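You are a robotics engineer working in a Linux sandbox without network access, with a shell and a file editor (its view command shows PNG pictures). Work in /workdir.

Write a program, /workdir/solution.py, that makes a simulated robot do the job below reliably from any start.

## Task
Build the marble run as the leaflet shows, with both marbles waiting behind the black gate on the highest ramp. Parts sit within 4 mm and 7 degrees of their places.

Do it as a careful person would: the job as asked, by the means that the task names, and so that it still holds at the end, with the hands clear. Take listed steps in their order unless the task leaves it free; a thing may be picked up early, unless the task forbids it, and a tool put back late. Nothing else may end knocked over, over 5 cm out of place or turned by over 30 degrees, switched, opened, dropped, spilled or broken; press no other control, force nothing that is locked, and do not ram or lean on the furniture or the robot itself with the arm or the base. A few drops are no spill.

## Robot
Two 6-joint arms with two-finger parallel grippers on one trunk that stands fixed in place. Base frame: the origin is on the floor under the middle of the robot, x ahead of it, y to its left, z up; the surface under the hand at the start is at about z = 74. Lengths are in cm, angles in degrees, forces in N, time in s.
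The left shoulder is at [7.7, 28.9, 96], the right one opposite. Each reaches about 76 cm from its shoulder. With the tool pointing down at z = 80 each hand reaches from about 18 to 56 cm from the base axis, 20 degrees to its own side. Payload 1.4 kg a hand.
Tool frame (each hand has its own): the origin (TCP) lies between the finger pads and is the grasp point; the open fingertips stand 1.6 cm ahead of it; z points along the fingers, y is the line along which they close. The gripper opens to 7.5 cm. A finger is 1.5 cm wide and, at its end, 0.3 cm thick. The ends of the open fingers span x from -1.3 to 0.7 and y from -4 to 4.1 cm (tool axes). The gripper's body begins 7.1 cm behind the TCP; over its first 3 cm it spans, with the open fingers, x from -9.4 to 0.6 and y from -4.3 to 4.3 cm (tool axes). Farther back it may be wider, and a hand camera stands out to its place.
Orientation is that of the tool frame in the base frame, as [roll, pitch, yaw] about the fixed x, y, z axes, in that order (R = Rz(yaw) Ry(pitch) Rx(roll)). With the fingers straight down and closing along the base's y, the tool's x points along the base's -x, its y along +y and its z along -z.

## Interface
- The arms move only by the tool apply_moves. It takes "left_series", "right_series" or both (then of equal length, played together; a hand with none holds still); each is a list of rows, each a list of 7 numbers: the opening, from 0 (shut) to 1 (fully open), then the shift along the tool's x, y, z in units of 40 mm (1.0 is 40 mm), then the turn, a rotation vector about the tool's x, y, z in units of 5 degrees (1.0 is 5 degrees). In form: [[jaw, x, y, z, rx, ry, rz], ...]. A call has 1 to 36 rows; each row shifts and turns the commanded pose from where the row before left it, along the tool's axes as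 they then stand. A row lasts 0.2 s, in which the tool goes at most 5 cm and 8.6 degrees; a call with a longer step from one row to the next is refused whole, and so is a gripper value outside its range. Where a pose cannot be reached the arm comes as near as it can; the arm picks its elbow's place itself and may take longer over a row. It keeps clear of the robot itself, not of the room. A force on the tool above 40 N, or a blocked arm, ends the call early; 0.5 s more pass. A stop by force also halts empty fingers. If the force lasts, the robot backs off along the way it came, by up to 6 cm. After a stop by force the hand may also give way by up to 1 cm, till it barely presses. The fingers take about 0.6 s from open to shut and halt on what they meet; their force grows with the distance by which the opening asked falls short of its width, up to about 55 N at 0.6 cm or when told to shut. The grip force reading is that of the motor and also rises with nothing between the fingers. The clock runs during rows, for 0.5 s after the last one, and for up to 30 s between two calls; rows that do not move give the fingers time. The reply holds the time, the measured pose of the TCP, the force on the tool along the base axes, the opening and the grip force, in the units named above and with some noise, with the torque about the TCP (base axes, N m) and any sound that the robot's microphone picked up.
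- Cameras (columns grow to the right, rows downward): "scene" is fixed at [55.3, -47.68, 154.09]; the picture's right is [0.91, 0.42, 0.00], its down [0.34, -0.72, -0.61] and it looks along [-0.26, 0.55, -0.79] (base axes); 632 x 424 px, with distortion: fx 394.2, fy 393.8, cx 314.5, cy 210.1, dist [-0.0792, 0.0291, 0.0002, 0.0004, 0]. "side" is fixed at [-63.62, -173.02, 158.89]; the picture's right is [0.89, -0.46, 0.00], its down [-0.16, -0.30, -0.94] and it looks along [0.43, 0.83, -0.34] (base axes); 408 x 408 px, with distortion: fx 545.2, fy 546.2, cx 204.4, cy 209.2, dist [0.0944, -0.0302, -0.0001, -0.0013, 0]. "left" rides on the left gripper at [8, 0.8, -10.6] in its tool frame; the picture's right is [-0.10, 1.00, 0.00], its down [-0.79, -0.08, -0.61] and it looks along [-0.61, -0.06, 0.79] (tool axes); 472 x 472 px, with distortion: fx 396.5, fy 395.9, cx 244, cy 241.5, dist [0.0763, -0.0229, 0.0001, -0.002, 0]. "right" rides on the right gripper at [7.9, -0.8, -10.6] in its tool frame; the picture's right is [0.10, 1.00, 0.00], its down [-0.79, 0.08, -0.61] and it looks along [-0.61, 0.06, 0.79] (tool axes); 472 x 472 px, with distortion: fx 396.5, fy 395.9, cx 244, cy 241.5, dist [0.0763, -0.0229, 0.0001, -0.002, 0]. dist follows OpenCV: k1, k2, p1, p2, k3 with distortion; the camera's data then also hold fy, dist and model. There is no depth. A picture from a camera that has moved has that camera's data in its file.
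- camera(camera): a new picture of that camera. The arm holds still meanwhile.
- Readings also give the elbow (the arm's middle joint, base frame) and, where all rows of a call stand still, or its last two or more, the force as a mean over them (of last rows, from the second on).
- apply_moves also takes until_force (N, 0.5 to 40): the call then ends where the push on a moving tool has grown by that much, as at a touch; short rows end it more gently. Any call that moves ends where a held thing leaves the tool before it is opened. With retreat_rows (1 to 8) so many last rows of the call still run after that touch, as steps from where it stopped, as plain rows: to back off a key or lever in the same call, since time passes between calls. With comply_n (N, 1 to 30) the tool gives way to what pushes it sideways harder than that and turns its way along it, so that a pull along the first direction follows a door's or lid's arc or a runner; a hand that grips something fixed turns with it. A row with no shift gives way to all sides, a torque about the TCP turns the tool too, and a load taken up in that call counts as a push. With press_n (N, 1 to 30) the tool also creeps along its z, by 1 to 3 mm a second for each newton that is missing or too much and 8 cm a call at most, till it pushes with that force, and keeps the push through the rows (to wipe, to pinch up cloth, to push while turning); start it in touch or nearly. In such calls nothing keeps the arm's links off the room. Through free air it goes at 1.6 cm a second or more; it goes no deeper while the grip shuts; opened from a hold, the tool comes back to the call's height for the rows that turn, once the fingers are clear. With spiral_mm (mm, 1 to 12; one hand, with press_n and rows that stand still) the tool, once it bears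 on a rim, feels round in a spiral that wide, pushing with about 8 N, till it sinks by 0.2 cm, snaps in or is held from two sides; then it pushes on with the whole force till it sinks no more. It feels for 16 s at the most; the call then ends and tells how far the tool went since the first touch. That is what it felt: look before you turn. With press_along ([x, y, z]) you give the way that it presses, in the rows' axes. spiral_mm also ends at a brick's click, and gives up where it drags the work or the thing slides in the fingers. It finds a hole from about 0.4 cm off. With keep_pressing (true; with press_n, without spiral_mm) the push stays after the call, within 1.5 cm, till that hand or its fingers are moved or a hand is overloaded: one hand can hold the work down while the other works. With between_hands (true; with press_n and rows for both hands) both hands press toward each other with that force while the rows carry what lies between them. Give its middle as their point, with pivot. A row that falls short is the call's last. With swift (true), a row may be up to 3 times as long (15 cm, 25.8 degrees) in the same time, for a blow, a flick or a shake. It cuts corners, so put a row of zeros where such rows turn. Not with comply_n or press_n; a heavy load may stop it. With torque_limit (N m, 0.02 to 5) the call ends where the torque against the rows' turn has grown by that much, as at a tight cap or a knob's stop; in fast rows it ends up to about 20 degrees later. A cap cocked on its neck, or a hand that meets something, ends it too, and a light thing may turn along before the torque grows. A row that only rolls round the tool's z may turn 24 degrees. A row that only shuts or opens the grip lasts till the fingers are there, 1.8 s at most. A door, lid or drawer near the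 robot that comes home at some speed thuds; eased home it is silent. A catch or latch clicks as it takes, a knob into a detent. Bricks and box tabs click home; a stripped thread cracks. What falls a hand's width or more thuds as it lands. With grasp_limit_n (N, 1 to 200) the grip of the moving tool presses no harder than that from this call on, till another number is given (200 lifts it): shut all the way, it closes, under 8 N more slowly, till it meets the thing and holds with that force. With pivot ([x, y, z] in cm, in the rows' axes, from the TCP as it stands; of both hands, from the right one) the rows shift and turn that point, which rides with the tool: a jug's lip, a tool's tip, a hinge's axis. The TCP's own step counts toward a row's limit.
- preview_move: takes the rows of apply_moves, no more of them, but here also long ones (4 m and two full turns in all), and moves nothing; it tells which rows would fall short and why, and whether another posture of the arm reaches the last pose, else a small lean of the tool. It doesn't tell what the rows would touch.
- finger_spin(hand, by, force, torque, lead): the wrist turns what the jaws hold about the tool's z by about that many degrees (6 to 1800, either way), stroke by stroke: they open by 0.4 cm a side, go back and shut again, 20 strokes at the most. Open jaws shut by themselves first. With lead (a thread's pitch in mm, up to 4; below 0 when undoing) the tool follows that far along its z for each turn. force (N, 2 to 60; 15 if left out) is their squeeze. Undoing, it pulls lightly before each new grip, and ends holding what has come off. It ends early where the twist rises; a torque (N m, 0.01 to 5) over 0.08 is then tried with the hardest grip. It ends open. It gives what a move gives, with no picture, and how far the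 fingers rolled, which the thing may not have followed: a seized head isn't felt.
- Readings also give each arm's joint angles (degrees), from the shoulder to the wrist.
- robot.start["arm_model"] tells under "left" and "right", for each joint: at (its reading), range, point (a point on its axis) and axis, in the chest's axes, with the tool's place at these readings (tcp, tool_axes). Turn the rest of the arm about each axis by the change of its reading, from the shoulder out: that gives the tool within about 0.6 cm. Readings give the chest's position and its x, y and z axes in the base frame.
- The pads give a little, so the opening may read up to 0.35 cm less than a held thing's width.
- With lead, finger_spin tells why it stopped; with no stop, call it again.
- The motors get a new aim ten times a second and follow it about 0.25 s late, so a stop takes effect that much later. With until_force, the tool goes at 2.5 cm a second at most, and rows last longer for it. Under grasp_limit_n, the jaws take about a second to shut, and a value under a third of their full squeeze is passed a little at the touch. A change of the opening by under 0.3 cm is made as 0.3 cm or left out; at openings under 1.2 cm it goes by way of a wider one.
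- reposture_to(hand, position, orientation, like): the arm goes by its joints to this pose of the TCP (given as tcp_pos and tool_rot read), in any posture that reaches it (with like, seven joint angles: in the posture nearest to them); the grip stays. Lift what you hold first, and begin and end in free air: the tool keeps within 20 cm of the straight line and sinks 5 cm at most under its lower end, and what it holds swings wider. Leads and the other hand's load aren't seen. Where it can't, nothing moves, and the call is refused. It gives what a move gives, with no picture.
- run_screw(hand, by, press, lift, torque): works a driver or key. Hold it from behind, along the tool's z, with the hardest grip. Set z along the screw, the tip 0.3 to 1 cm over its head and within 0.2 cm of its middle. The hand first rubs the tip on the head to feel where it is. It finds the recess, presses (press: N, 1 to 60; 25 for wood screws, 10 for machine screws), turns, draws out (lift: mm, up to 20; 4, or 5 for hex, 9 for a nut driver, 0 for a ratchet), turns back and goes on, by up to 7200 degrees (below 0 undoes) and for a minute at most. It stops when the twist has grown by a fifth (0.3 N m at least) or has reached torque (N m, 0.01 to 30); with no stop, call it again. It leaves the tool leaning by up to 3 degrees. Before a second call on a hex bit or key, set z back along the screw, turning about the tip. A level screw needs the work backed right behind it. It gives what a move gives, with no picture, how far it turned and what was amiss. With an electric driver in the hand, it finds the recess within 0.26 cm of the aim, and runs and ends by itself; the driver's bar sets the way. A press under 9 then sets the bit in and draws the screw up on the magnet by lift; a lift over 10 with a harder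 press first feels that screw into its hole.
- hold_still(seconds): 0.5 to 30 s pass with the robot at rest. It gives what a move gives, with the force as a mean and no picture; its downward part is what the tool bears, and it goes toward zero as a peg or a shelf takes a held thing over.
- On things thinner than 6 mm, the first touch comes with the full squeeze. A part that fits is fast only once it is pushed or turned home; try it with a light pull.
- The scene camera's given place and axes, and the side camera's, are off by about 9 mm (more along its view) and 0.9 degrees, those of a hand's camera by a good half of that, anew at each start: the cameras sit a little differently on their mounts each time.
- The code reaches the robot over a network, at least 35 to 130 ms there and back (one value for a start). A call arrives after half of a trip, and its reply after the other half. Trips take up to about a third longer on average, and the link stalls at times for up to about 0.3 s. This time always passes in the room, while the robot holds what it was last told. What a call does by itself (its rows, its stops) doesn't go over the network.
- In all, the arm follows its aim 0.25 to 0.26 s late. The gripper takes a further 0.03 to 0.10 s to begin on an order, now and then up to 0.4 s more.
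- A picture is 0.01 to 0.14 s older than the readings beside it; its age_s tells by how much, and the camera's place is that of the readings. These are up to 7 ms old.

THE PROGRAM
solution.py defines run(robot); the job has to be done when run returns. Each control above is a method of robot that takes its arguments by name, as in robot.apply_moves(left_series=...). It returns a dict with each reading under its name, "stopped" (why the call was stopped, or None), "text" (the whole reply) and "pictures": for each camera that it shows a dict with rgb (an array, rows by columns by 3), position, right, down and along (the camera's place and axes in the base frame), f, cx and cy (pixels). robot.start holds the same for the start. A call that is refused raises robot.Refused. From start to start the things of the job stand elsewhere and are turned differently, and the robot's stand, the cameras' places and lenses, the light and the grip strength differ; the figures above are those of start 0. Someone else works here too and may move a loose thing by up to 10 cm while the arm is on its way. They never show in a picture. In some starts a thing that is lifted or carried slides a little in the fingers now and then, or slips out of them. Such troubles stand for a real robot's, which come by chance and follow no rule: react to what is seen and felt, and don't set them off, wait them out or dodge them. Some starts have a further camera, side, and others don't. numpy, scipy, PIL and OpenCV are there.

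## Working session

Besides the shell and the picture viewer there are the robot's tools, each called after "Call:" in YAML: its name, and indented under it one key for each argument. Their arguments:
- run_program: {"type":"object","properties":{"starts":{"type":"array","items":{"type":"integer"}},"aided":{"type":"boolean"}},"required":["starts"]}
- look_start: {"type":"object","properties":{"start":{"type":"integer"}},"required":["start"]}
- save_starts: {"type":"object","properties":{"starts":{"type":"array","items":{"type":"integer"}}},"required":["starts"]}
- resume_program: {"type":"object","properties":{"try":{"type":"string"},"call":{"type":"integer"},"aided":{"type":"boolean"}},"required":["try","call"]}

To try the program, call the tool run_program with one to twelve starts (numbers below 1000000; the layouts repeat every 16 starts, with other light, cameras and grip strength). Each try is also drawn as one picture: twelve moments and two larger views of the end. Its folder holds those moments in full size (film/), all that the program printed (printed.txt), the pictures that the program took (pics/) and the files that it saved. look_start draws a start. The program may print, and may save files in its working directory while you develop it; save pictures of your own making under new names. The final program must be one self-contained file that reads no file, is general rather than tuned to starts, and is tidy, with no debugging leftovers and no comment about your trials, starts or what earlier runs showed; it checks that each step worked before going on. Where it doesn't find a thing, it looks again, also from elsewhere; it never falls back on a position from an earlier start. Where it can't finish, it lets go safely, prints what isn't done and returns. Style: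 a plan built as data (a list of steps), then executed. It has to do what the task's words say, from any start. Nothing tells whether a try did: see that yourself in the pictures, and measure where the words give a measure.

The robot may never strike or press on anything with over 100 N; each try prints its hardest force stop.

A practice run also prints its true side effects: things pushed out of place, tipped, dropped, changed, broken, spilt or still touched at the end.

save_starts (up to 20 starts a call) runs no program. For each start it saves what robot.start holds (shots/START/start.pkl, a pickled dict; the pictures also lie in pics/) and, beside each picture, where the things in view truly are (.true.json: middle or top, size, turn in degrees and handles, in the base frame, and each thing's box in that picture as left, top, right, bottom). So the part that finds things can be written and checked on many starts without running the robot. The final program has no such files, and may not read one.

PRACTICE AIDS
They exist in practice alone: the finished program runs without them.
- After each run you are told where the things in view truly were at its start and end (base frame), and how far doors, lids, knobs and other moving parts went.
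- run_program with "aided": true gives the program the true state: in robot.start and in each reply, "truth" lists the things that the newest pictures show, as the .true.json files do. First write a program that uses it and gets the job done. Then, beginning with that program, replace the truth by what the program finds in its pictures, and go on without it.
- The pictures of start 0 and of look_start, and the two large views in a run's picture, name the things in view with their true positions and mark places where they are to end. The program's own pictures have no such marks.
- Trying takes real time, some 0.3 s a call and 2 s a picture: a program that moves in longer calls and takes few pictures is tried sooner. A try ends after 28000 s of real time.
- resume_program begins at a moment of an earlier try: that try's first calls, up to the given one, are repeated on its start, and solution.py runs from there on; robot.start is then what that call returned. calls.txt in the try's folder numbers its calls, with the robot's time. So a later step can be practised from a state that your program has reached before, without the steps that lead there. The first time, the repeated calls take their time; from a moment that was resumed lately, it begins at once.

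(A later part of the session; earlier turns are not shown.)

```bash
cd /workdir && cat src/f_world.py
```

```text
# ---------------------------------------------------------------- what stands where

FIXTURES = {'base': (26, 64, -18, 18), 'post board': (24, 58, -46, -12),    # where to look for them
            'ramp board': (24, 58, 10, 46), 'leaflet': (48, 86, -25, 25)}
PARTS = {**{colour + ' post': 1 for colour in POSTS}, 'cup': 1, 'marble': 2, 'gate': 1, 'ramp': 4}
TABLE_AREA = (12, 76, -56, 56)
TOUR = [(x, y) for y in (-28, 28, 0, -44, 44) for x in (30, 46, 62)]
STAND = [block((-10, 15.5), (-44, 44), (80.5, 87.5)), block((-7, 1), (-4, 4), (81, 170))]
SHOULDERS = [Solid(np.r_[circle(7, 87, 8, (6, y)), circle(7, 98, 8, (6, y))]) for y in (-30, 30)]
GOOD_MATCH = collections.defaultdict(lambda: 0.45, {'ramp': 0.56, 'leaflet': 0.25, 'base': 0.4,
                                                    'post board': 0.3, 'ramp board': 0.3})

EXPECTED = 0.75             # the share of a good match that will do for a thing where it should be

Freedom = collections.namedtuple('Freedom', 'things frame spread')


class Thing:
    """A part or fixture; local is its pose on its carrier (an arm or the base) or in the room."""

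    def __init__(self, name, kind, place):
        self.name, self.kind, self.local, self.carrier = name, kind, place, None
        self.doubt = 1.2            # how far off its pose may be, in cm

    @property
    def pose(self):
        return self.carrier.pose @ self.local if self.carrier else self.local

    @pose.setter
    def pose(self, place):
        self.local = inverse(self.carrier.pose) @ place if self.carrier else place

    @property
    def centre(self):
        return apply(self.pose, self.kind.middle)

    def pass_to(self, carrier):
        place, self.carrier = self.pose, carrier
        self.pose = place

    def sliding(self, reach, height=0.25, tilt=0.6):
        """The freedom to lie some cm elsewhere on the same surface."""
        yaw = min(np.degrees(reach / self.kind.radius) * 0.7, 12)
        return Freedom([self], pose(self.centre), (reach, reach, height, tilt, tilt, yaw))


class World:
    """The robot's picture of the table, and the ways to bring it up to date."""

    def __init__(self, robot):
        self.robot, self.kinds = robot, make_kinds()
        self.arms = [Arm(robot, name) for name in ('right', 'left')]
        self.things, self.mirages, self.last_seen = [], [], {}

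    def named(self, name):
        return [thing for thing in self.things if thing.name == name]

    def carried(self, carrier):
        return [thing for thing in self.things if thing.carrier is carrier]

    def other(self, arm):
        return self.arms[arm is self.arms[0]]

    def missing(self, name):
        return PARTS.get(name, 1) - len(self.named(name))

    # -- room to move

    def distances(self, points, radii, skip):
        """For each set of balls, the least distance to the table and the things on it."""
        out = (points[..., 2] - TABLE - radii).min(axis=1)
        low, high = points.min(axis=1), points.max(axis=1)
        for thing in self.things:
            if thing not in skip:
                place = thing.pose
                corners = apply(place, thing.kind.box.corners)
                apart = np.maximum(low - corners.max(axis=0), corners.min(axis=0) - high).max(axis=1)
                near = apart < np.minimum(out, 6) + radii.max()
                if near.any():
                    gaps = thing.kind.distance(apply(inverse(place), points[near]), radii)
                    out[near] = np.minimum(out[near], gaps.min(axis=1) - max(thing.doubt - 0.5, 0))
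        return np.minimum(out, 6)

    def clearance(self, arm, qs, opening, skip=(), load=(), partner=None):
        """The least distance from the arm, in each posture, to anything else.

        load are dots on what it carries; partner is the other arm's posture, if that counts.
        """
        balls, (dots, radii) = arm.balls(qs), hand_dots(opening)
        as_read = apply(arm.chain.tool(qs), dots[::2])      # by which the robot guards itself
        gaps = [(solid.distance(as_read) - radii[::2]).min(axis=1) for solid in STAND[:1] + SHOULDERS]
        dots = apply(arm.tool(qs), np.r_[dots, np.reshape(load, (-1, 3))])
        radii = np.r_[radii, np.zeros(len(load))]
        skip = [*skip, *self.carried(arm)]
        gaps += [self.distances(dots, radii, skip), self.distances(balls, BALL_RADII, skip)]
        points = np.concatenate([dots[:, ::3], balls], axis=1)
        radii = np.r_[radii[::3], BALL_RADII]
        gaps += [(solid.distance(points) - radii).min(axis=1) for solid in STAND]
        if partner is not None:
            other = self.other(arm)
            local = apply(inverse(other.tool(partner)), points)
            gaps += [(solid.distance(local) - radii).min(axis=1)
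                     for solid in hand_shape(other.width, False).solids]
            gaps += [(np.linalg.norm(points - ball, axis=2) - radii - radius).min(axis=1)
                     for ball, radius in zip(other.balls(partner), BALL_RADII)]
        return np.min(gaps, axis=0)

    def screened(self, eyes, point, skip):
        """For each camera place, how much of a point's surroundings other things hide from it."""
        spots = point + circle(1.5, 0, 4)
        hidden = np.zeros((len(spots), len(eyes)), bool)
        for thing in self.things:
            if thing not in skip and np.linalg.norm(thing.centre - point) < thing.kind.radius + 15:
                back = inverse(thing.pose)
                hidden |= [thing.kind.hider.hides(spot, apply(back, eyes)) for spot in apply(back, spots)]
        return hidden.mean(axis=0)

    # -- pictures

    def look(self, arm=None):
        """A new picture from an arm's hand, or else from the scene camera."""
        name = arm.name if arm else 'scene'
        picture = Picture(self.robot.camera(camera=name)['pictures'][name])
        picture.arm = arm
        if arm:
            picture.eye = arm.pose @ arm.mount
            picture.blank(hand_shape(arm.width, True).solids, arm.pose)
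        picture.hiders = [(hand_shape(a.width, a is arm), a.pose) for a in self.arms]
        picture.hiders += [(a.shape(), np.eye(4)) for a in self.arms if a is not arm]
        if not arm:
            self.realign(picture)
        return picture

    def realign(self, picture):
        """Correct the scene camera's pose by the things whose poses are well known."""
        known = [thing for thing in self.things if thing.doubt < 0.5 and thing.name != 'ramp']
        if known:
            fit = self.refit(picture, Freedom(known, picture.eye, (0.9, 0.9, 1.3, 0.9, 0.9, 0.9)), tries=4000)
            picture.eye = known[0].pose @ inverse(fit.poses[known[0]]) @ picture.eye

    def hiders(self, picture, thing):
        """What may stand between the camera and a thing, with its pose to the camera."""
        eye, to_camera = picture.eye[:3, 3], inverse(picture.eye)
        ray = thing.centre - eye
        found = list(picture.hiders)
        for other in self.things:
            share = np.clip((other.centre - eye) @ ray / (ray @ ray), 0, 1)
            aside = np.linalg.norm(eye + share * ray - other.centre)
            if other is not thing and aside < other.kind.radius + thing.kind.radius:
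                found.append((other.kind.hider, other.pose))
        return [(shape, to_camera @ place) for shape, place in found]

    def refit(self, picture, *freedoms, tries=600):
        """Fit things to a picture within some freedoms; the result's poses are not yet taken over."""
        starts = {thing: thing.pose for freedom in freedoms for thing in freedom.things}
        to_camera = inverse(picture.eye)

        def poses(x):
            now = dict(starts)
            for (things, frame, _), six in zip(freedoms, x.reshape(-1, 6)):
                move = frame @ nudge(six) @ inverse(frame)
                now.update({thing: move @ now[thing] for thing in things})
            return now

        fit = Fit([(picture, thing.kind.shape, self.hiders(picture, thing)) for thing in starts],
                  lambda x: [to_camera @ place for place in poses(x).values()],
                  np.concatenate([freedom.spread for freedom in freedoms]), tries)
        fit.poses = poses(fit.x)
        return fit

    @staticmethod
    def enough(picture, name):
        """The match above which a thing counts as seen; the scene camera's edges are softer."""
        return GOOD_MATCH[name] * (1.0 if picture.arm else 0.6)

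    def confirm(self, picture, thing, reach):
        """Bring a loose thing's pose up to date. None if the picture shows too little of it."""
        before = thing.pose
        thing.pose = thing.kind.levelled(before)
        fit = self.refit(picture, thing.sliding(reach, *(() if picture.arm else (0.02, 0.02))))
        good = fit.match > self.enough(picture, thing.name)
        if fit.share < (0.25 if good else 0.5) or fit.count < 12:
            good = None
        thing.pose = fit.poses[thing] if good else before
        if good and picture.arm:
            thing.doubt = 0.3
        return good

    def register(self, picture, board):
        """Bring a board up to date, and shift what stands on it along."""
        group = [thing for thing in self.things if thing is board or self.under(thing) is board]
        fit = self.refit(picture, Freedom(group, pose(board.centre), (0.5, 0.5, 0.4, 0.8, 0.8, 1)))
        if fit.match > 0.45 and fit.count > 100:
            for thing in group:
                thing.pose = fit.poses[thing]
        return fit

    def at_home(self, picture, thing):
        """Whether a part is seen in the holder that it is near; its pose is then taken from there."""
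        board, homes = HOMES.get(thing.name, ('', []))
        before = thing.pose
        for board, home, same in itertools.product(self.named(board), homes, thing.kind.same):
            thing.pose = board.pose @ home @ same
            distance, angle = gap(thing.pose, before)
            if distance < 1.2 and angle < 15:
                fit = self.refit(picture, Freedom([thing], pose(thing.centre), (0.1, 0.1, 0.06, 1.5, 1.5, 1.5)))
                if fit.match > EXPECTED * GOOD_MATCH[thing.name] + 0.1 * (thing.name == 'ramp'):
                    thing.pose, thing.doubt = fit.poses[thing], 0.3
                    return True
        thing.pose = before
        return False

    def review(self, picture, things):
        """Check the loose ones of these things against a picture; forget parts that are gone."""
        for thing in things:
            if not thing.carrier and thing.name != 'base' and picture.shows(thing.centre):
                found = self.confirm(picture, thing, max(thing.doubt, 0.4))
                if found is False and thing.name in PARTS and not self.confirm(picture, thing, 1.5):
                    self.forget(thing)

    def forget(self, thing):
        self.things.remove(thing)
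        if thing.doubt > 0.5:
            self.mirages.append(thing)
        else:
            self.last_seen[thing.name] = np.r_[thing.centre[:2], BOARD]

    # -- finding things

    def ground(self, point):
        """The fixture under a point, if any, and the height of the surface there."""
        for thing in self.things:
            if thing.name in FIXTURES and thing.name != 'leaflet':
                local = apply(inverse(thing.pose), point) * (1, 1, 0) - 0.1 * EZ
                if thing.kind.solids[0].distance(local) < 0:
                    return thing, DECK if thing.name == 'base' else BOARD
        return None, TABLE

    def under(self, thing):
        """The fixture on which a loose part lies."""
        return self.ground(thing.centre)[0] if thing.name in PARTS and not thing.carrier else None

    def guesses(self, picture, name, rest):
        """The likeliest poses in a picture for a thing that lies in a certain way."""
        kind, eye = self.kinds[name], picture.eye[:3, 3]
        distance = (eye[2] - BOARD) / max(-picture.eye[2, 2], 0.5)
        shrink = max(1, round(picture.focal[0] / distance * kind.step / 1.1) / 2)
        if shrink not in picture.sweeps:
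            picture.sweeps[shrink] = Sweep(picture, shrink)
        yaws, level = kind.yaws(rest), TABLE if name in FIXTURES else BOARD
        if name in FIXTURES and name != 'base':
            yaws = yaws[np.abs(wrap(yaws + 90)) < 40]
        found = picture.sweeps[shrink].best(kind.shape, raised(rest, level), yaws,
                                            FIXTURES.get(name, TABLE_AREA), kind.step, 14)
        for _, place in found:
            ray = apply(place, kind.middle) - eye
            for height in (DECK, BOARD, TABLE)[2 * (name in FIXTURES):]:
                moved = pose(ray * (height - level) / ray[2]) @ place
                if self.ground(apply(moved, kind.middle))[1] >= height:
                    break
            yield moved

    def find_base(self, picture, rough):
        """The base's fit to a hand camera's picture whose own pose is only roughly known."""
        base, = self.named('base')
        place, spread = base.pose, rough * np.array([0.7, 0.7, 0.5, 1.2, 1.2, 1.2])
        best = self.refit(picture, Freedom([base], pose(place[:3, 3]), spread), tries=3000)
        if best.match < 0.6:
            for base.pose in itertools.islice(self.guesses(picture, 'base', base.kind.rests[0]), 6):
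                fit = self.refit(picture, Freedom([base], pose(base.pose[:3, 3]), spread), tries=1500)
                best = max(best, fit, key=lambda fit: fit.score)
            base.pose = place
        return best if best.match > GOOD_MATCH['base'] and best.count > 120 else None

    def crowded(self, thing):
        """Whether a newly seen thing would take up the room of a known one."""
        for other in self.things:
            if (thing.name in PARTS) == (other.name in PARTS) or other.name == 'leaflet':
                for a, b in ((thing, other), (other, thing)):
                    dots = apply(inverse(a.pose) @ b.pose, np.r_[b.kind.dots, [b.kind.middle]])
                    body = a.kind.hull if a.name == b.name else a.kind
                    if body.distance(dots).min() < -0.7 * max(a.doubt, b.doubt):
                        return True
        return any(thing.name == other.name and np.linalg.norm(thing.centre - other.centre) < 1.5
                   for other in self.mirages)

    def adopt(self, picture, name, places, expected=False):
        """Take the best-fitting of these poses for missing things of a kind."""
        found = []
        for place in places:
            thing = Thing(name, self.kinds[name], place)
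            if picture.shows(thing.centre) and not self.crowded(thing):
                freedom = thing.sliding(max(0.6, thing.kind.step), *(() if picture.arm else (0.02, 0.02)))
                fit = self.refit(picture, freedom, tries=300)
                least = self.enough(picture, name) * (EXPECTED if expected and name != 'ramp' else 1)
                if fit.match > least and fit.share > 0.45 and fit.count > 20:
                    thing.pose, thing.doubt = fit.poses[thing], 0.5 if picture.arm else 1.2
                    found.append(((fit.match - 0.12) * fit.share, thing))
        for _, thing in sorted(found, key=lambda item: -item[0]):
            if self.missing(name) and not self.crowded(thing):
                self.things.append(thing)

    def hints(self, picture, name, fallen):
        """The few places in a picture that look most like a missing part."""
        rests, found = self.kinds[name].rests, []
        for rest in rests[1:] if fallen else rests[:1]:
            for place in self.guesses(picture, name, rest):
                thing = Thing(name, self.kinds[name], place)
                if not self.crowded(thing):
                    fit = self.refit(picture, thing.sliding(0.6, 0.02, 0.02), tries=300)
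                    found.append(((fit.match - 0.12) * fit.share, thing.centre))
        places = []
        for score, place in sorted(found, key=lambda item: -item[0]):
            if score > 0.1 and all(np.linalg.norm(place - other) > 8 for other in places):
                places.append(place)
        return places[:2]

    def discover(self, picture, names, fallen=False):
        """Search a picture for missing things: at home on their boards, upright, or any way up."""
        for name in names:
            board, homes = HOMES.get(name, ('', []))
            for board in self.named(board) if self.missing(name) else ():
                self.adopt(picture, name, [board.pose @ home for home in homes], True)
            rests = self.kinds[name].rests
            if self.missing(name):
                places = [place for rest in (rests if fallen else rests[:1])
                          for place in self.guesses(picture, name, rest)]
                self.adopt(picture, name, places)
```

```bash
cd /workdir && cat src/g_plan.py
```

```text
# ---------------------------------------------------------------- planning

LOOK_BACK = 7.0             # how far before a grasp the hand stops to look
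LIFT = 4.5                  # how far a part is lifted straight up from where it stood
MEETING = ((22, -12, 99), (38, 12, 113))        # where one hand may pass a part to the other
HAND_OVER = 3.0             # what that costs, against grasps that are awkward or tight
Hold = collections.namedtuple('Hold', 'arm grasp turn cost')    # turn: which symmetry of the part
Site = collections.namedtuple('Site', 'pose rise watch')        # watch: the point to keep in sight
PARKS = [np.array([foot, lean, elbow, 75, 90, 0.0])
         for foot in (-55, -25, 5) for lean, elbow in ((-35, 85), (-10, 65))]


class Planner:
    """Chooses postures and paths that keep clear of everything known."""

    def __init__(self, world):
        self.world = world
        self.random = np.random.default_rng(0)
        self.failed = collections.Counter()

    def way(self, arm, goal, skip=()):
        """Legs of a joint path to a posture, each with its pace; None if there is none."""
        load = [dot for thing in self.world.carried(arm) for dot in apply(thing.local, thing.kind.dots)]
        margin, opening = 3.0 if arm.calibrated else 5.0, arm.width if load else arm.opening

        def clear(qs):
            return self.world.clearance(arm, qs, opening, skip, load, self.world.other(arm).q)

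        ends = np.array([arm.q, goal])
        at_ends, places = clear(ends), arm.tool(ends)[:, :3, 3]

        def leg(a, b):
            path = np.linspace(a, b, int(arm.lengths(np.linspace(a, b, 6)).sum() / 1.5) + 2)
            tcp = arm.tool(path)[:, :3, 3]
            if arm.chain.room(path).min() < min(2, arm.chain.room(ends).min() - 0.1):
                return None
            if np.abs(tcp[:, 1]).max() > 62 or tcp[:, 2].max() > 140:
                return None
            away = np.linalg.norm(tcp[:, None] - places, axis=2)
            need = np.minimum((np.minimum(at_ends, 0.7 * at_ends) - 0.2 + 0.15 * away).min(axis=1), margin)
            if (clear(path[::4]) < need[::4]).any():
                return None
            gaps = clear(path)
            pace = np.clip(0.6 * ndimage.minimum_filter1d(gaps, 5), 0.9, 3.6)
            return (path, pace[1:]) if (gaps >= need).all() else None

        legs = {}
        for vias in itertools.islice(self.detours(arm, *ends), 120):
            stops = [tuple(q) for q in (arm.q, *vias, goal)]
            for pair in zip(stops, stops[1:]):
                if pair not in legs:
                    legs[pair] = leg(*pair)
                if legs[pair] is None:
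                    break
            else:
                return [legs[pair] for pair in zip(stops, stops[1:])]
        return None

    def detours(self, arm, start, goal):
        """Lists of postures to pass through, the plainest first."""
        def higher(q):
            tool = arm.tool(q)
            straight, room = arm.joints_for(np.array([raised(tool, 6), backed(tool, 6), raised(tool, 13)]))
            return [*straight[room > 3], *(q - np.eye(6)[1] * lift for lift in (12, 25, 40))]

        yield []
        firsts, lasts = higher(start), higher(goal)
        for via in lasts + firsts:
            yield [via]
        yield from sorted(itertools.product(firsts, lasts), key=lambda two: np.abs(two[0] - start).sum()
                          + np.abs(two[1] - goal).sum())
        while True:
            first, last = (vias[self.random.integers(len(vias))] for vias in (firsts, lasts))
            middle = (first + last) / 2 + self.random.normal(size=6) * (20, 15, 15, 15, 20, 25)
            yield [first, middle - np.eye(6)[1] * 10, last]

    def viewpoints(self, arm, point, distances, margin):
        """Postures from which the hand's camera looks down at a point, the steepest first."""
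        eyes = []
        for slope, distance, side, roll in itertools.product(
                (15, 30, 45), distances, range(0, 360, 30), range(-60, 61, 30)):
            axes = turn(EZ * side) @ turn(EY * (180 - slope)) @ turn(EZ * (roll + 90))
            eyes.append(pose(point - distance * axes[:, 2], axes @ turn(-13 * EX)))
        qs, room = arm.joints_for(np.array(eyes) @ inverse(arm.mount))
        qs = qs[(room > 5) & (np.abs(qs[:, 4] - 90) < 45)]
        return qs[self.world.clearance(arm, qs, 7.5) > margin] if len(qs) else qs

    def park(self, arm, eye):
        """The resting posture that hides the least of the table from the scene camera."""
        table = np.array(list(itertools.product(range(20, 66, 5), range(-45, 46, 5), [TABLE + 3])))
        rays = unit(table - eye)

        def hidden(q):
            tool = arm.tool(q)
            to = np.r_[arm.balls(q), apply(tool, [(-3, 0, -8), (-1, 0, -2)])] - eye
            return (((to ** 2).sum(axis=1) - (rays @ to.T) ** 2) < 6 ** 2).any(axis=1).sum()

        return min(PARKS, key=lambda q: hidden(q) + 0.1 * q[0])

    @staticmethod
    def awkward(arm, qs, room):
        """A cost for postures near a limit, with a bent wrist, or with the camera looking level."""
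        tools = arm.tool(qs)
        tilt = np.degrees(np.arccos(np.clip(-tools[..., 2, 2], -1, 1)))
        gaze = (tools @ arm.mount)[..., 2, 2]
        return (np.maximum(9 - room, 0) / 5 + np.abs(qs[..., 4] - 90) / 150 + np.abs(qs[..., 5]) / 500
                + tilt / 100 + 2 * np.maximum(gaze + 0.6, 0))

    def holds(self, arm, thing, grasps, site):
        """The best way, for each grasp, in which an arm can take a part from a site or leave it there."""
        best, (place, rise, watch) = {}, site
        for opening in {grasp.opening for grasp in grasps}:
            pairs = [(i, same) for i, grasp in enumerate(grasps) if grasp.opening == opening
                     for same in thing.kind.same]
            tools = place @ np.array([same @ grasps[i].tool for i, same in pairs])
            qs, room = arm.joints_for(np.stack([tools, withdrawn(tools, 3), withdrawn(tools, LOOK_BACK),
                                                raised(tools, rise / 2), raised(tools, rise)], axis=1))
            room = room.min(axis=1)
            able = np.flatnonzero(room > 2.5)
            if not len(able):
                continue
            gaps = self.world.clearance(arm, qs[able].reshape(-1, 6), opening, [thing])
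            gaps = (gaps.reshape(-1, 5) - (0, 0.1, 0.3, 0.1, 0.2)).min(axis=1)
            costs = self.awkward(arm, qs[able, 0], room[able]) + 2 * np.maximum(1.2 - gaps, 0)
            costs += 1.5 * self.world.screened((tools[able] @ arm.mount)[:, :3, 3], watch, [thing])
            for k, gap_left, cost in zip(able, gaps, costs):
                i, same = pairs[k]
                cost += self.failed[self.key(arm, tools[k])]
                if gap_left > 0.2 and (i not in best or cost < best[i].cost):
                    best[i] = Hold(arm, grasps[i], same, cost)
        return best

    def opening(self, arm, grasp, thing, path):
        """The widest opening that leaves the fingers as much room outside as toward the part."""
        def room(opening):
            return self.world.clearance(arm, path, opening, [thing], (), self.world.other(arm).q).min()

        least = room(grasp.opening) - 0.05
        for opening in np.minimum(grasp.opening + np.array([2.0, 1.4, 0.8, 0.4]), 7.5):
            if room(opening) > min(least, (opening - grasp.width) / 2 - 0.2):
                return opening
        return grasp.opening

    def resting_site(self, thing):
        """A free place between the fixtures where a held part can be laid down, with the hold."""
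        world, arm, kind = self.world, thing.carrier, thing.kind
        grasp, (base,) = arm.grasp._replace(tool=inverse(thing.local)), world.named('base')
        spots = itertools.product(base.centre[0] + np.arange(-3, 13, 5), range(-40, 41, 5))
        for spot in sorted(spots, key=lambda spot: np.linalg.norm(spot - thing.centre[:2])):
            for rest, yaw in itertools.product(kind.rests, range(0, 360, 45)):
                place = flat(*spot, world.ground(np.r_[spot, 0])[1] + 0.3, yaw) @ rest
                level = {world.ground(corner) for corner in apply(place, kind.box.corners)}
                dots = apply(raised(place, 1.5), kind.dots)[None]
                if (len(level) == 1 and (base, DECK) not in level
                        and world.distances(dots, np.zeros(1), [thing]) > 1.2):
                    hold = self.holds(arm, thing, [grasp], Site(place, LIFT, place[:3, 3])).get(0)
                    if hold:
                        return place @ hold.turn
        return None

    @staticmethod
    def key(arm, tool):
        """Grasps that come from about the same side count as one when they fail."""
        return arm.name, *np.rint(tool[:3, :2].ravel() * 1.5), *np.rint(tool[:3, 3] / 8)

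    @functools.lru_cache(None)
    def offers(self, arm):
        """Postures in which an arm can hold a part out to the other."""
        tools = np.tile(np.eye(4), (12000, 1, 1))
        tools[:, :3, :3] = Rotation.random(len(tools), self.random).as_matrix()
        tools[:, :3, 3] = self.random.uniform(*MEETING, (len(tools), 3))
        qs, room = arm.joints_for(np.stack([tools, backed(tools, LOOK_BACK)], axis=1))
        return qs[(room.min(axis=1) > 6) & (tools[:, 2, 2] < 0.2), 0][:600]

    def hand_overs(self, giver, grasp, thing, wanted):
        """Those of the wanted grasps by which the other hand can take over: index, hold, postures."""
        taker, kind = self.world.other(giver), thing.kind
        offers = self.offers(giver)
        tools, strain = giver.tool(offers), self.awkward(giver, offers, giver.chain.room(offers))
        body = hand_shape(grasp.opening, False).solids[::-1]
        for i, same in itertools.product(wanted, kind.same[::len(kind.same) // 40 + 1]):
            second = kind.grasps[i]
            across = inverse(grasp.tool) @ same @ second.tool
            dots, radii = hand_dots(second.opening)
            dots = apply(np.array([across, backed(across, 3), pose((0, 0, 3)) @ across]), dots)
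            gap_left = np.inf
            for solid in body:
                gap_left = min(gap_left, (solid.distance(dots) - radii).min())
                if gap_left < 0.4:
                    break
            else:
                qs, room = taker.joints_for(np.stack([tools @ across, backed(tools @ across, LOOK_BACK)], axis=1))
                room = room.min(axis=1)
                costs = np.where(room > 4, strain + self.awkward(taker, qs[:, 0], room), np.inf) / 4
                order = [k for k in np.argsort(costs)[:12] if room[k] > 4]
                if order:
                    cost = costs[order[0]] + HAND_OVER + max(1.5 - gap_left, 0)
                    yield i, Hold(taker, second, same, cost), list(zip(offers[order], qs[order]))

    def meeting(self, first, hold, thing, postures):
        """The first of the giver's postures at which both arms keep clear of all else."""
        clearance, load = self.world.clearance, apply(inverse(first.grasp.tool), thing.kind.dots)
        for offer, reaches in postures:
            apart = np.linalg.norm(hold.arm.balls(reaches)[:, :, None] - first.arm.balls(offer), axis=3)
            if ((apart - BALL_RADII - BALL_RADII[:, None]).min() > 2
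                    and clearance(first.arm, offer[None], first.grasp.opening, [thing], load) > 3
                    and clearance(hold.arm, reaches, hold.grasp.opening, [thing]).min() > 3
                    and clearance(hold.arm, reaches[1:], hold.grasp.opening, [thing], partner=offer) > 1):
                return offer
        return None

    def route(self, thing, seat):
        """The cheapest actions that bring a part to its seat: (verb, hold, the giver's posture)."""
        kind, queue, count = thing.kind, [], itertools.count()
        ends = {arm: self.holds(arm, thing, kind.grasps, seat) for arm in self.world.arms}
        least = {arm: min((end.cost + end.grasp.cost for end in found.values()), default=np.inf)
                 for arm, found in ends.items()}

        def push(estimate, *entry):
            if estimate < np.inf:
                heapq.heappush(queue, (estimate, next(count), *entry))

        def reached(cost, hold, end, actions):
            if end:
                push(cost + end.cost + end.grasp.cost, 'done', cost, end, [*actions, ('put', end, None)], None)
            push(cost + HAND_OVER + 0.5 + least[self.world.other(hold.arm)], 'once', cost, hold, actions, None)
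            if len(actions) < 2:
                push(cost + 2 * HAND_OVER + 3 + least[hold.arm], 'twice', cost, hold, actions, None)

        if thing.carrier in self.world.arms:
            arm = thing.carrier
            grasp = arm.grasp._replace(tool=inverse(thing.local))
            reached(0, Hold(arm, grasp, None, 0), self.holds(arm, thing, [grasp], seat).get(0), [])
        else:
            for arm in self.world.arms:
                for i, hold in self.holds(arm, thing, kind.grasps, Site(thing.pose, LIFT, thing.centre)).items():
                    reached(hold.cost + 0.5 * hold.grasp.cost, hold, ends[arm].get(i), [('take', hold, None)])
        effort, passed = 0, set()
        while queue and effort < 30000:
            _, _, verb, cost, hold, actions, extra = heapq.heappop(queue)
            other = self.world.other(hold.arm)
            if verb == 'done':
                return actions
            if verb == 'pass':
                first, i, postures = extra
                offer = None if (hold.arm, i) in passed else self.meeting(first, hold, thing, postures)
                if offer is not None:
                    passed.add((hold.arm, i))
                    reached(cost, hold, ends[hold.arm].get(i), [*actions, ('pass', hold, offer)])
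            else:
                wanted = ends[other] if verb == 'once' else range(len(kind.grasps))
                effort += len(wanted)
                for i, second, postures in self.hand_overs(hold.arm, hold.grasp, thing, wanted):
                    end = ends[other].get(i)
                    rest = end.cost + end.grasp.cost if end else HAND_OVER + least[hold.arm]
                    push(cost + second.cost + rest, 'pass', cost + second.cost, second, actions, (hold, i, postures))
        return None
```

```bash
cd /workdir && sed -n 1,280p src/h_job.py
```

```text
# ---------------------------------------------------------------- the leaflet as data

# seat: the part's pose on what it rests on; depth: how far it goes into or over that;
# foot: the point of the part that enters first; play: how well that has to be aimed;
# wobble: how far it may then sit off (cm across, cm up, degrees of tilt and of turn);
# let_go: where it is released, from its seat, if it is to roll there by itself.
Step = collections.namedtuple('Step', 'label part on seat depth foot play wobble let_go', defaults=[None])


def post_and_ramp(colour):
    post, half = colour + ' post', POSTS[colour] / 2
    return [Step(post, post, 'base', SOCKETS[colour] @ flat(0, 0, half - SOCKET_DEPTH),
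                 SOCKET_DEPTH + 0.1, (0, 0, -half), 0.045, (0.04, 0.02, 0.3, 1)),
            Step('ramp on the ' + post, 'ramp', post, flat(0, 0, half - COLLAR_DEPTH),
                 COLLAR_DEPTH, (0, 0, 0), 0.045, (0.12, 0.1, 1.2, 1.5))]


def marble_step(label, x):
    seat, start = (apply(TROUGH, (along, 0, FLOOR + MARBLE + 0.01)) for along in (x, -2.0))
    return Step(label, 'marble', TOP_RAMP, pose(seat), 0, (0, 0, 0), 0.12, (0.2, 0.1, 0.1, 0.1),
                start - seat + 1.4 * EZ)


FLOOR, TOP_RAMP = 0.31, 'ramp on the red post'
PLAN = [Step('cup', 'cup', 'base', flat(*RING, 0), 0.42, (0, 0, 0), 0.04, (0.08, 0.04, 0.4, 0.1)),
        *post_and_ramp('blue'), *post_and_ramp('green'), *post_and_ramp('yellow'), *post_and_ramp('red'),
        Step('gate', 'gate', TOP_RAMP, pose(apply(TROUGH, (SLOT, 0, FLOOR))),
             1.27, (0, 0, 0), 0.025, (0.1, 0.06, 3, 1.5)),
        marble_step('first marble', SLOT - 0.2 - MARBLE),
        marble_step('second marble', SLOT - 0.2 - 3 * MARBLE)]
STEPS = {step.label: step for step in PLAN}


# ---------------------------------------------------------------- doing the job

MOUNT_SPREAD = (0.3, 0.3, 0.5, 0.3, 0.3, 0.3)
PATIENCE = 8                # how often a step may go wrong
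HOVER = 0.7                 # how far above its mouth a part is lined up


class Builder:
    def __init__(self, robot):
        self.world = World(robot)
        self.planner = Planner(self.world)
        eye = Picture(robot.start['pictures']['scene']).eye[:3, 3]
        self.parks = {arm: self.planner.park(arm, eye) for arm in self.world.arms}
        self.built, self.unfound = {}, set()

    # -- getting about

    def travel(self, arm, goal, skip=()):
        legs = self.planner.way(arm, goal, skip)
        if legs is None:
            raise Trouble(f'no free way for the {arm.name} arm')
        for path, pace in legs:
            arm.follow(path, pace)

    def reach(self, arm, tool):
        q, room = arm.joints_for(tool)
        if room < 1:
            raise Trouble(f'the {arm.name} arm cannot reach that far')
        self.travel(arm, q)

    def park(self, arm):
        if np.abs(arm.q - self.parks[arm]).max() > 3:
            self.travel(arm, self.parks[arm])

    # -- getting to know the table

    def calibrate(self, arm):
        """Learn the errors of an arm and of its camera's mount from pictures of the base."""
        world = self.world
        base, = world.named('base')
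        given, doubt = base.pose, 3.0 if base.doubt > 0.5 else 0.01
        sights, views, visited = [], [], []
        for opening in (7.5, 5.0, 3.0, 6.5, 4.0, 7.5, 5.5, 7.0):
            qs = self.planner.viewpoints(arm, base.pose[:3, 3], (24, 29, 34), 3.0 if sights else 5.0)
            if sights:
                novelty = np.linalg.norm((qs[:, None] - visited) * (1, 1, 1, 1, 1, 0.5), axis=2).min(axis=1)
                q = qs[np.argsort(-novelty)[len(qs) // 8]]
            else:
                q = qs[np.argsort(np.abs(qs[:, 4:] - (90, 0)).sum(axis=1))[len(views)]]
            arm.opening = opening
            self.travel(arm, q)
            picture = world.look(arm)
            visited.append(arm.q)
            views.append((picture, finger_edges(arm.width), []))
            fit = world.find_base(picture, 1.0 if sights else 2.0)
            if fit:
                sights.append((arm.q, inverse(picture.eye) @ fit.poses[base], fit.cover))
                base.pose = arm.calibrate(sights, given, doubt)
                arm.calibrated = len(sights) > 1
            if len(sights) == 5:
                break
        if len(sights) < 3:
            raise Trouble(f'the {arm.name} hand cannot make out the base')
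        mount = arm.mount
        fit = Fit(views, lambda x: [inverse(mount @ nudge(x))] * len(views), MOUNT_SPREAD, 4000)
        arm.mount = mount @ nudge(fit.x)
        base.pose, base.doubt = arm.calibrate(sights, given, doubt), 0.3
        self.last_fit = fit

    def overlook(self, point, distance=34, nth=0):
        """A picture of a point from above, by the hand on its side if that can."""
        for arm in self.world.arms[::1 if point[1] < 0 else -1]:
            qs = self.planner.viewpoints(arm, point, (distance, distance + 6), 3.0)
            if len(qs):
                plain = np.abs(qs[:, 4:] - (90, 0)).sum(axis=1) + np.arange(len(qs))
                q = qs[plain.argmin()] if not nth else qs[self.planner.random.integers(len(qs))]
                self.park(self.world.other(arm))
                arm.opening = 7.5
                self.travel(arm, q)
                return self.world.look(arm)
        return None

    def survey(self):
        """Find the base, the boards and the parts, and calibrate both arms."""
        world = self.world
        for arm in world.arms:
            arm.follow(np.array([arm.q, arm.q - np.eye(6)[1] * 12]), 3.0)
        for arm in world.arms:
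            self.park(arm)
        scene = world.look()
        plain = [*FIXTURES, *(name for name in PARTS if name not in HOMES)]
        world.discover(scene, plain)
        self.calibrate(world.arms[0])
        self.built['base'], = world.things = world.named('base')
        world.realign(scene)
        world.discover(scene, plain)
        for arm, name, part in zip(world.arms, ('post board', 'ramp board'), ('gate', 'ramp')):
            if not arm.calibrated:
                self.calibrate(arm)
            board, = world.named(name)
            picture = self.overlook(board.centre + 3 * EZ)
            world.things.remove(board)
            world.discover(picture, [name])
            world.review(picture, [thing for thing in world.things if thing.name in PARTS])
            world.discover(picture, [part])
            self.park(arm)
        self.search()

    def lost(self):
        return [name for name in PARTS if self.world.missing(name) and name not in self.unfound]

    def search(self):
        """Look for missing parts where they last were, with the scene camera, then all over the table."""
        world = self.world
        for name in self.lost():
            if name in world.last_seen:
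                self.examine(self.overlook(world.last_seen.pop(name), 32))
        if self.lost():
            for arm in world.arms:
                self.park(arm)
            scene = world.look()
            for fallen in (False, True):
                for name in self.lost():
                    for hint in world.hints(scene, name, fallen):
                        if world.missing(name):
                            self.examine(self.overlook(hint, 26), fallen)
        for nth, spot in itertools.product(range(2), TOUR):
            if self.lost():
                self.examine(self.overlook(np.array([*spot, BOARD]), 34, nth))
        self.unfound.update(self.lost())

    def examine(self, picture, fallen=True):
        if picture:
            self.world.review(picture, [thing for thing in self.world.things if thing.name in PARTS])
            self.world.discover(picture, self.lost())
            if fallen:
                self.world.discover(picture, self.lost(), True)

    # -- close looks

    def seated(self, thing, step, times=1.0):
        """Set a part's pose to its seat, and give the freedom that it has there."""
        across, up, tilt, yaw = times * np.array(step.wobble)
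        thing.pose = self.built[step.on].pose @ step.seat
        return Freedom([thing], pose(thing.centre), (across, across, up, tilt, tilt, yaw))

    def sight_build(self, picture, focus='base'):
        """Bring the pose of the base and all on it up to date, as this hand sees it from here."""
        world, base, thing = self.world, self.built['base'], self.built[focus]
        group = [base, *world.carried(base)]
        centre = pose((picture.arm.pose[:3, 3] + base.centre) / 2)
        freedoms = [] if thing is base else [self.seated(thing, STEPS[focus])]
        for reach in (0.2, 1.0):
            whole = Freedom(group, centre, reach * np.array([1, 1, 1, 1.5, 1.5, 2]))
            fit = world.refit(picture, whole, *freedoms)
            if fit.match > 0.42:
                base.pose, thing.pose = fit.poses[base], fit.poses[thing]
                return fit
        base.doubt = 3.0
        raise Trouble('the base is not where it was')

    def sight_held(self, picture, thing, settled=False):
        """Bring a held part's pose up to date; it may have slid or turned between the pads.

        A settled pose is given up only for one that fits clearly better.
        """
        arm, refit, before = thing.carrier, self.world.refit, thing.local
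        least = EXPECTED * GOOD_MATCH[thing.name]

        def tried(reach, swing=0):
            thing.local = swung(arm.centred(before), (0, 0, 0, 0, swing, 0), PAD)
            freedom = Freedom([thing], arm.pose @ pose(PAD), (reach, 0.04, reach, 0.4, 12 * reach, 0.5))
            if picture.arm is not arm:
                freedom = Freedom([thing], pose(thing.centre), [2.5 * reach] * 3 + [8 * reach] * 3)
            found, thing.local = refit(picture, freedom), before
            return found

        kept = refit(picture, Freedom([thing], thing.pose, [1e-3] * 6), tries=0)
        fit, wider = tried(0.2), tried(0.8)
        if wider.match > fit.match + 0.04:
            fit = wider
        if fit.match < kept.match + (0.06 if settled else -0.05):
            fit = kept
        if fit.count > 20 and fit.match < least:
            fit = max((tried(0.8, swing) for swing in range(-90, 91, 15)), key=lambda fit: fit.score)
            if fit.match < GOOD_MATCH[thing.name]:
                thing.doubt += 1
                raise Trouble(f'the {thing.name} is not seen in the hand')
        thing.pose, thing.doubt = fit.poses[thing], 0.3
        return fit

    def sight_loose(self, picture, thing):
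        """Bring a part that is to be taken up to date."""
        world, ground = self.world, self.world.under(thing)
        if ground is self.built['base']:
            self.sight_build(picture)
        elif ground:
            world.register(picture, ground)
            if world.at_home(picture, thing):
                return
        if not any(world.confirm(picture, thing, reach) for reach in (max(0.4, thing.doubt), 1.6)):
            world.forget(thing)
            world.discover(picture, [thing.name])
            raise Trouble(f'the {thing.name} is not where it was')

    def sight_seated(self, picture, thing, step):
        """Whether a part sits where the leaflet shows it; None if it is not seen near there."""
        fit, wider = (self.world.refit(picture, self.seated(thing, step, times)) for times in (1, 8))
        seat, middle = thing.pose, pose(thing.kind.middle)
        if wider.match > max(fit.match + 0.08, GOOD_MATCH[thing.name]):
            fit = wider
        self.checked(step, fit, six_of(inverse(seat) @ fit.poses[thing]))
        if fit.match < EXPECTED * GOOD_MATCH[thing.name]:
            return None
        thing.pose = fit.poses[thing]
        distance, angle = gap(seat @ middle, thing.pose @ middle)
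        return distance < 0.35 and angle < 6

    # -- handling

    def approach(self, hold, thing, sight):
        """Bring the open hand round a part, looking twice on the way, and shut it."""
        world, arm, grasp = self.world, hold.arm, hold.grasp
        thing.pose = thing.pose @ hold.turn
        away = backed if thing.carrier else withdrawn
        arm.opening, effort = grasp.opening, self.planner.key(arm, thing.pose @ grasp.tool)
        self.planner.failed[effort] += 1
        self.reach(arm, away(thing.pose @ grasp.tool, LOOK_BACK))
        tips = hand_dots(0)[0]
        near = next((back for back in (3, 4, 5)
                     if thing.kind.distance(apply(away(grasp.tool, back), tips)).min() > 0.8), 6)
        for back in (near, 0):
            picture, expected = world.look(arm), thing.centre
            sight(picture, thing)
            if back:
                world.review(picture, [other for other in world.things if other is not thing and
                                       other.name in PARTS and np.linalg.norm(other.centre - expected) < 14])
            path = arm.line(thing.pose @ grasp.tool)
            if (np.linalg.norm(thing.centre - expected) > 2
                    or world.clearance(arm, path, grasp.opening, [thing]).min() < 0.0):
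                raise Trouble(f'the way to the {thing.name} is not as planned')
            if back:
                arm.opening = self.planner.opening(arm, grasp, thing, path)
            goal = away(thing.pose @ grasp.tool, back)
            arm.slide(goal, 0.9 if back else 0.6)
            for _ in range(4):
                if arm.trim(goal, PAD, (0.2, 0.2, 0.3) if back else (0.12, 0.12, 0.3), 2.5):
```

```bash
cd /workdir && sed -n 280,520p src/h_job.py
```

```text
                if arm.trim(goal, PAD, (0.2, 0.2, 0.3) if back else (0.12, 0.12, 0.3), 2.5):
                    break
        opening = arm.opening
        if np.linalg.norm(arm.miss(goal, PAD, False)[0][:3]) < 0.7:
            arm.grip(0, thing.kind.force)
        if abs(arm.width - grasp.width) > 0.35 or arm.width < 0.15:
            arm.grip(opening)
            arm.slide(away(arm.pose, LOOK_BACK))
            raise Trouble(f'the {thing.name} was not gripped as meant')
        self.planner.failed[effort] -= 1
        thing.pass_to(arm)
        arm.grasp = grasp
        thing.local = arm.centred(thing.local)

    def let_go(self, arm, thing, away):
        path = arm.line(away(arm.pose, LOOK_BACK))
        arm.grip(self.planner.opening(arm, arm.grasp, thing, path))
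        if thing.carrier is arm:
            thing.pass_to(None)
        arm.slide(arm.tool(path[-1]), 0.7)

    def take(self, hold, thing):
        arm = hold.arm
        self.park(self.world.other(arm))
        self.approach(hold, thing, self.sight_loose)
        arm.slide(raised(arm.pose, LIFT), 0.6)
        self.sight_held(self.world.look(arm), thing)

    def hand_over(self, hold, thing, offer):
        giver = thing.carrier
        self.park(hold.arm)
        self.travel(giver, offer)
        self.sight_held(self.world.look(giver), thing)
        self.approach(hold, thing, self.sight_held)
        self.let_go(giver, thing, backed)
        self.park(giver)
        self.sight_held(self.world.look(hold.arm), thing)

    def seat(self, step):
        """Where a step's part is let go, in the room."""
        place = self.built[step.on].pose @ step.seat
        return place if step.let_go is None else place @ pose(step.let_go)

    def put(self, hold, thing, step):
        arm, world = hold.arm, self.world
        thing.pose = thing.pose @ inverse(hold.turn)
        arm.grasp = arm.grasp._replace(tool=hold.turn @ arm.grasp.tool)
        placing = Placing(self, thing, step)
        self.planner.failed[self.planner.key(arm, placing.goal(0))] += 1
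        self.park(world.other(arm))
        self.reach(arm, placing.goal(step.depth + 3))
        placing.sight(False)
        placing.insert()
        self.let_go(arm, thing, withdrawn)
        self.check(arm, thing, step)

    def check(self, arm, thing, step):
        """Look whether a part that was let go sits right; if it is not seen, also from elsewhere."""
        for nth in range(3):
            picture = self.overlook(thing.centre, 26, nth) if nth else self.world.look(arm)
            self.sight_build(picture, step.on)
            right = self.sight_seated(picture, thing, step)
            if right:
                thing.pass_to(self.built['base'])
                self.built[step.label] = thing
                return
            if right is not None and nth:
                raise Trouble(f'the {thing.name} does not sit right')
        self.world.forget(thing)
        raise Trouble(f'the {thing.name} is not where it was let go')

    def checked(self, step, fit, off):
        pass

    def lay_down(self, thing):
        """Free a hand by laying its part on a free place."""
        arm, place = thing.carrier, self.planner.resting_site(thing)
        if place is None:
            raise Trouble(f'no place to lay the {thing.name} down')
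        tool = raised(place, 2.0 * (thing.doubt > 1)) @ inverse(thing.local)
        self.park(self.world.other(arm))
        self.reach(arm, raised(tool, LIFT))
        arm.slide(tool, 0.6)
        self.let_go(arm, thing, withdrawn)
        self.world.forget(thing)

    # -- the course of the job

    def held(self):
        return [thing for thing in self.world.things if thing.carrier in self.world.arms]

    def work(self, step):
        """One action toward a step of the plan."""
        world = self.world
        for thing in self.held():
            if thing.name != step.part or thing.doubt > 2:
                self.lay_down(thing)
        if not self.held():
            self.unfound.discard(step.part)
            self.search()
        things = [thing for thing in world.named(step.part) if thing not in self.built.values()]
        seat = self.seat(step)
        site = Site(seat, step.depth + 3, apply(seat, step.foot) + (step.depth + 0.3) * EZ)
        routes = ((thing, self.planner.route(thing, site))
                  for thing in self.held() or sorted(things, key=lambda thing: -abs(thing.centre[1])))
        thing, actions = next(((thing, actions) for thing, actions in routes if actions), (None, None))
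        if not actions:
            for thing in self.held():
                self.lay_down(thing)
            raise Trouble(f'no way to bring a {step.part} to its place')
        verb, hold, offer = actions[0]
        if verb == 'take':
            self.take(hold, thing)
        elif verb == 'pass':
            self.hand_over(hold, thing, offer)
        else:
            self.put(hold, thing, step)

    def recover(self):
        """After trouble: note what has left the hands, and find the base again if it has moved."""
        world, base = self.world, self.built['base']
        for thing in self.held():
            arm = thing.carrier
            arm.grip(0, thing.kind.force)
            if arm.width < max(arm.grasp.width - 0.8, 0.15):
                world.forget(thing)
        for nth in range(3):
            if base.doubt > 1:
                fit = world.find_base(self.overlook(base.centre, 34, nth), 2.0)
                if fit:
                    base.pose, base.doubt = fit.poses[base], 0.3

    def build(self):
        """Work through the plan; a step that goes wrong is looked at afresh."""
        troubles, troubled = collections.Counter(), False
        while to_do := [step for step in PLAN if step.label not in self.built]:
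            try:
                if troubled:
                    troubled = False
                    self.recover()
                self.work(to_do[0])
            except Trouble as trouble:
                print(f'{to_do[0].label}: {trouble}')
                troubles[to_do[0].label] += 1
                troubled = True
                if troubles[to_do[0].label] > PATIENCE:
                    raise

    def finish(self):
        """Leave the hands empty and clear, and tell what is not done."""
        chores = [(self.lay_down, thing) for thing in self.held()]
        for chore, item in chores + [(self.park, arm) for arm in self.world.arms]:
            try:
                chore(item)
            except Trouble as trouble:
                print(trouble)
        undone = [step.label for step in PLAN if step.label not in self.built]
        print('Not done: ' + ', '.join(undone) if undone else 'The marble run is built.')


class Placing:
    """A held part on its way into its seat, steered by the hand's camera."""

    def __init__(self, builder, thing, step):
        self.builder, self.thing, self.step, self.arm = builder, thing, step, thing.carrier
        self.bias = np.zeros(3)         # where the part seems to be, from where it is

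    def goal(self, height):
        """The tool's pose that has the part so high over its seat."""
        return pose(self.bias + height * EZ) @ self.builder.seat(self.step) @ inverse(self.thing.local)

    @property
    def foot(self):
        return apply(self.thing.local, self.step.foot)

    @property
    def height(self):
        return (apply(self.arm.pose, self.foot) - apply(self.goal(0), self.foot))[2]

    def sight(self, settled=True):
        picture = self.builder.world.look(self.arm)
        self.builder.sight_held(picture, self.thing, settled)
        self.builder.sight_build(picture, self.step.on)

    def line_up(self, height, sinking):
        near = self.step.play * np.array([1, 1, 3])
        for _ in range(10):
            self.sight()
            if (sinking and self.height < height
                    or self.arm.trim(self.goal(height), self.foot, near, 1.5, sinking)):
                break

    def press(self, height):
        self.arm.slide(self.goal(height), 0.35, free=False)
        self.arm.relax()
        self.sight()

    def enter(self):
        """Line the part up just over the mouth and press it home. A rim that stops it tells its height."""
        arm, mouth = self.arm, self.step.depth
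        q, _ = arm.joints_for(self.goal(mouth))
        q[1] += HOVER / arm.chain.slopes(q, apply(self.goal(mouth), self.foot))[2, 1]
        arm.slide(arm.tool(q), 0.6)
        self.line_up(mouth, True)
        arm.sink(self.foot, max(self.height - mouth + 0.35, 0.1))
        self.press(mouth - 1.0)
        for beyond in (0.4, 0.9):
            if 0.2 < self.height < mouth - 0.2:
                self.press(-beyond)
        if self.height < min(0.35, mouth / 2):
            return True
        if self.height > mouth - 0.6:
            ray = apply(arm.pose, self.foot) - (arm.pose @ arm.mount)[:3, 3]
            self.bias += ray / ray[2] * np.clip(self.height - mouth, -0.3, 0.3)
        return False

    def insert(self):
        """Bring the part to where it is let go; after trouble, draw it straight up again."""
        try:
            if not self.step.depth:
                self.arm.slide(self.goal(0), 0.6)
                self.line_up(0, False)
            elif not any(self.enter() for _ in range(5)):
                raise Trouble(f'the {self.thing.name} does not go in')
        except Trouble:
            self.arm.slide(raised(self.arm.pose, max(self.step.depth + 3 - self.height, 1)), 0.6)
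            raise


def run(robot):
    builder = Builder(robot)
    try:
        builder.survey()
        builder.build()
    except Trouble as trouble:
        print(f'Giving up: {trouble}')
    builder.finish()
```

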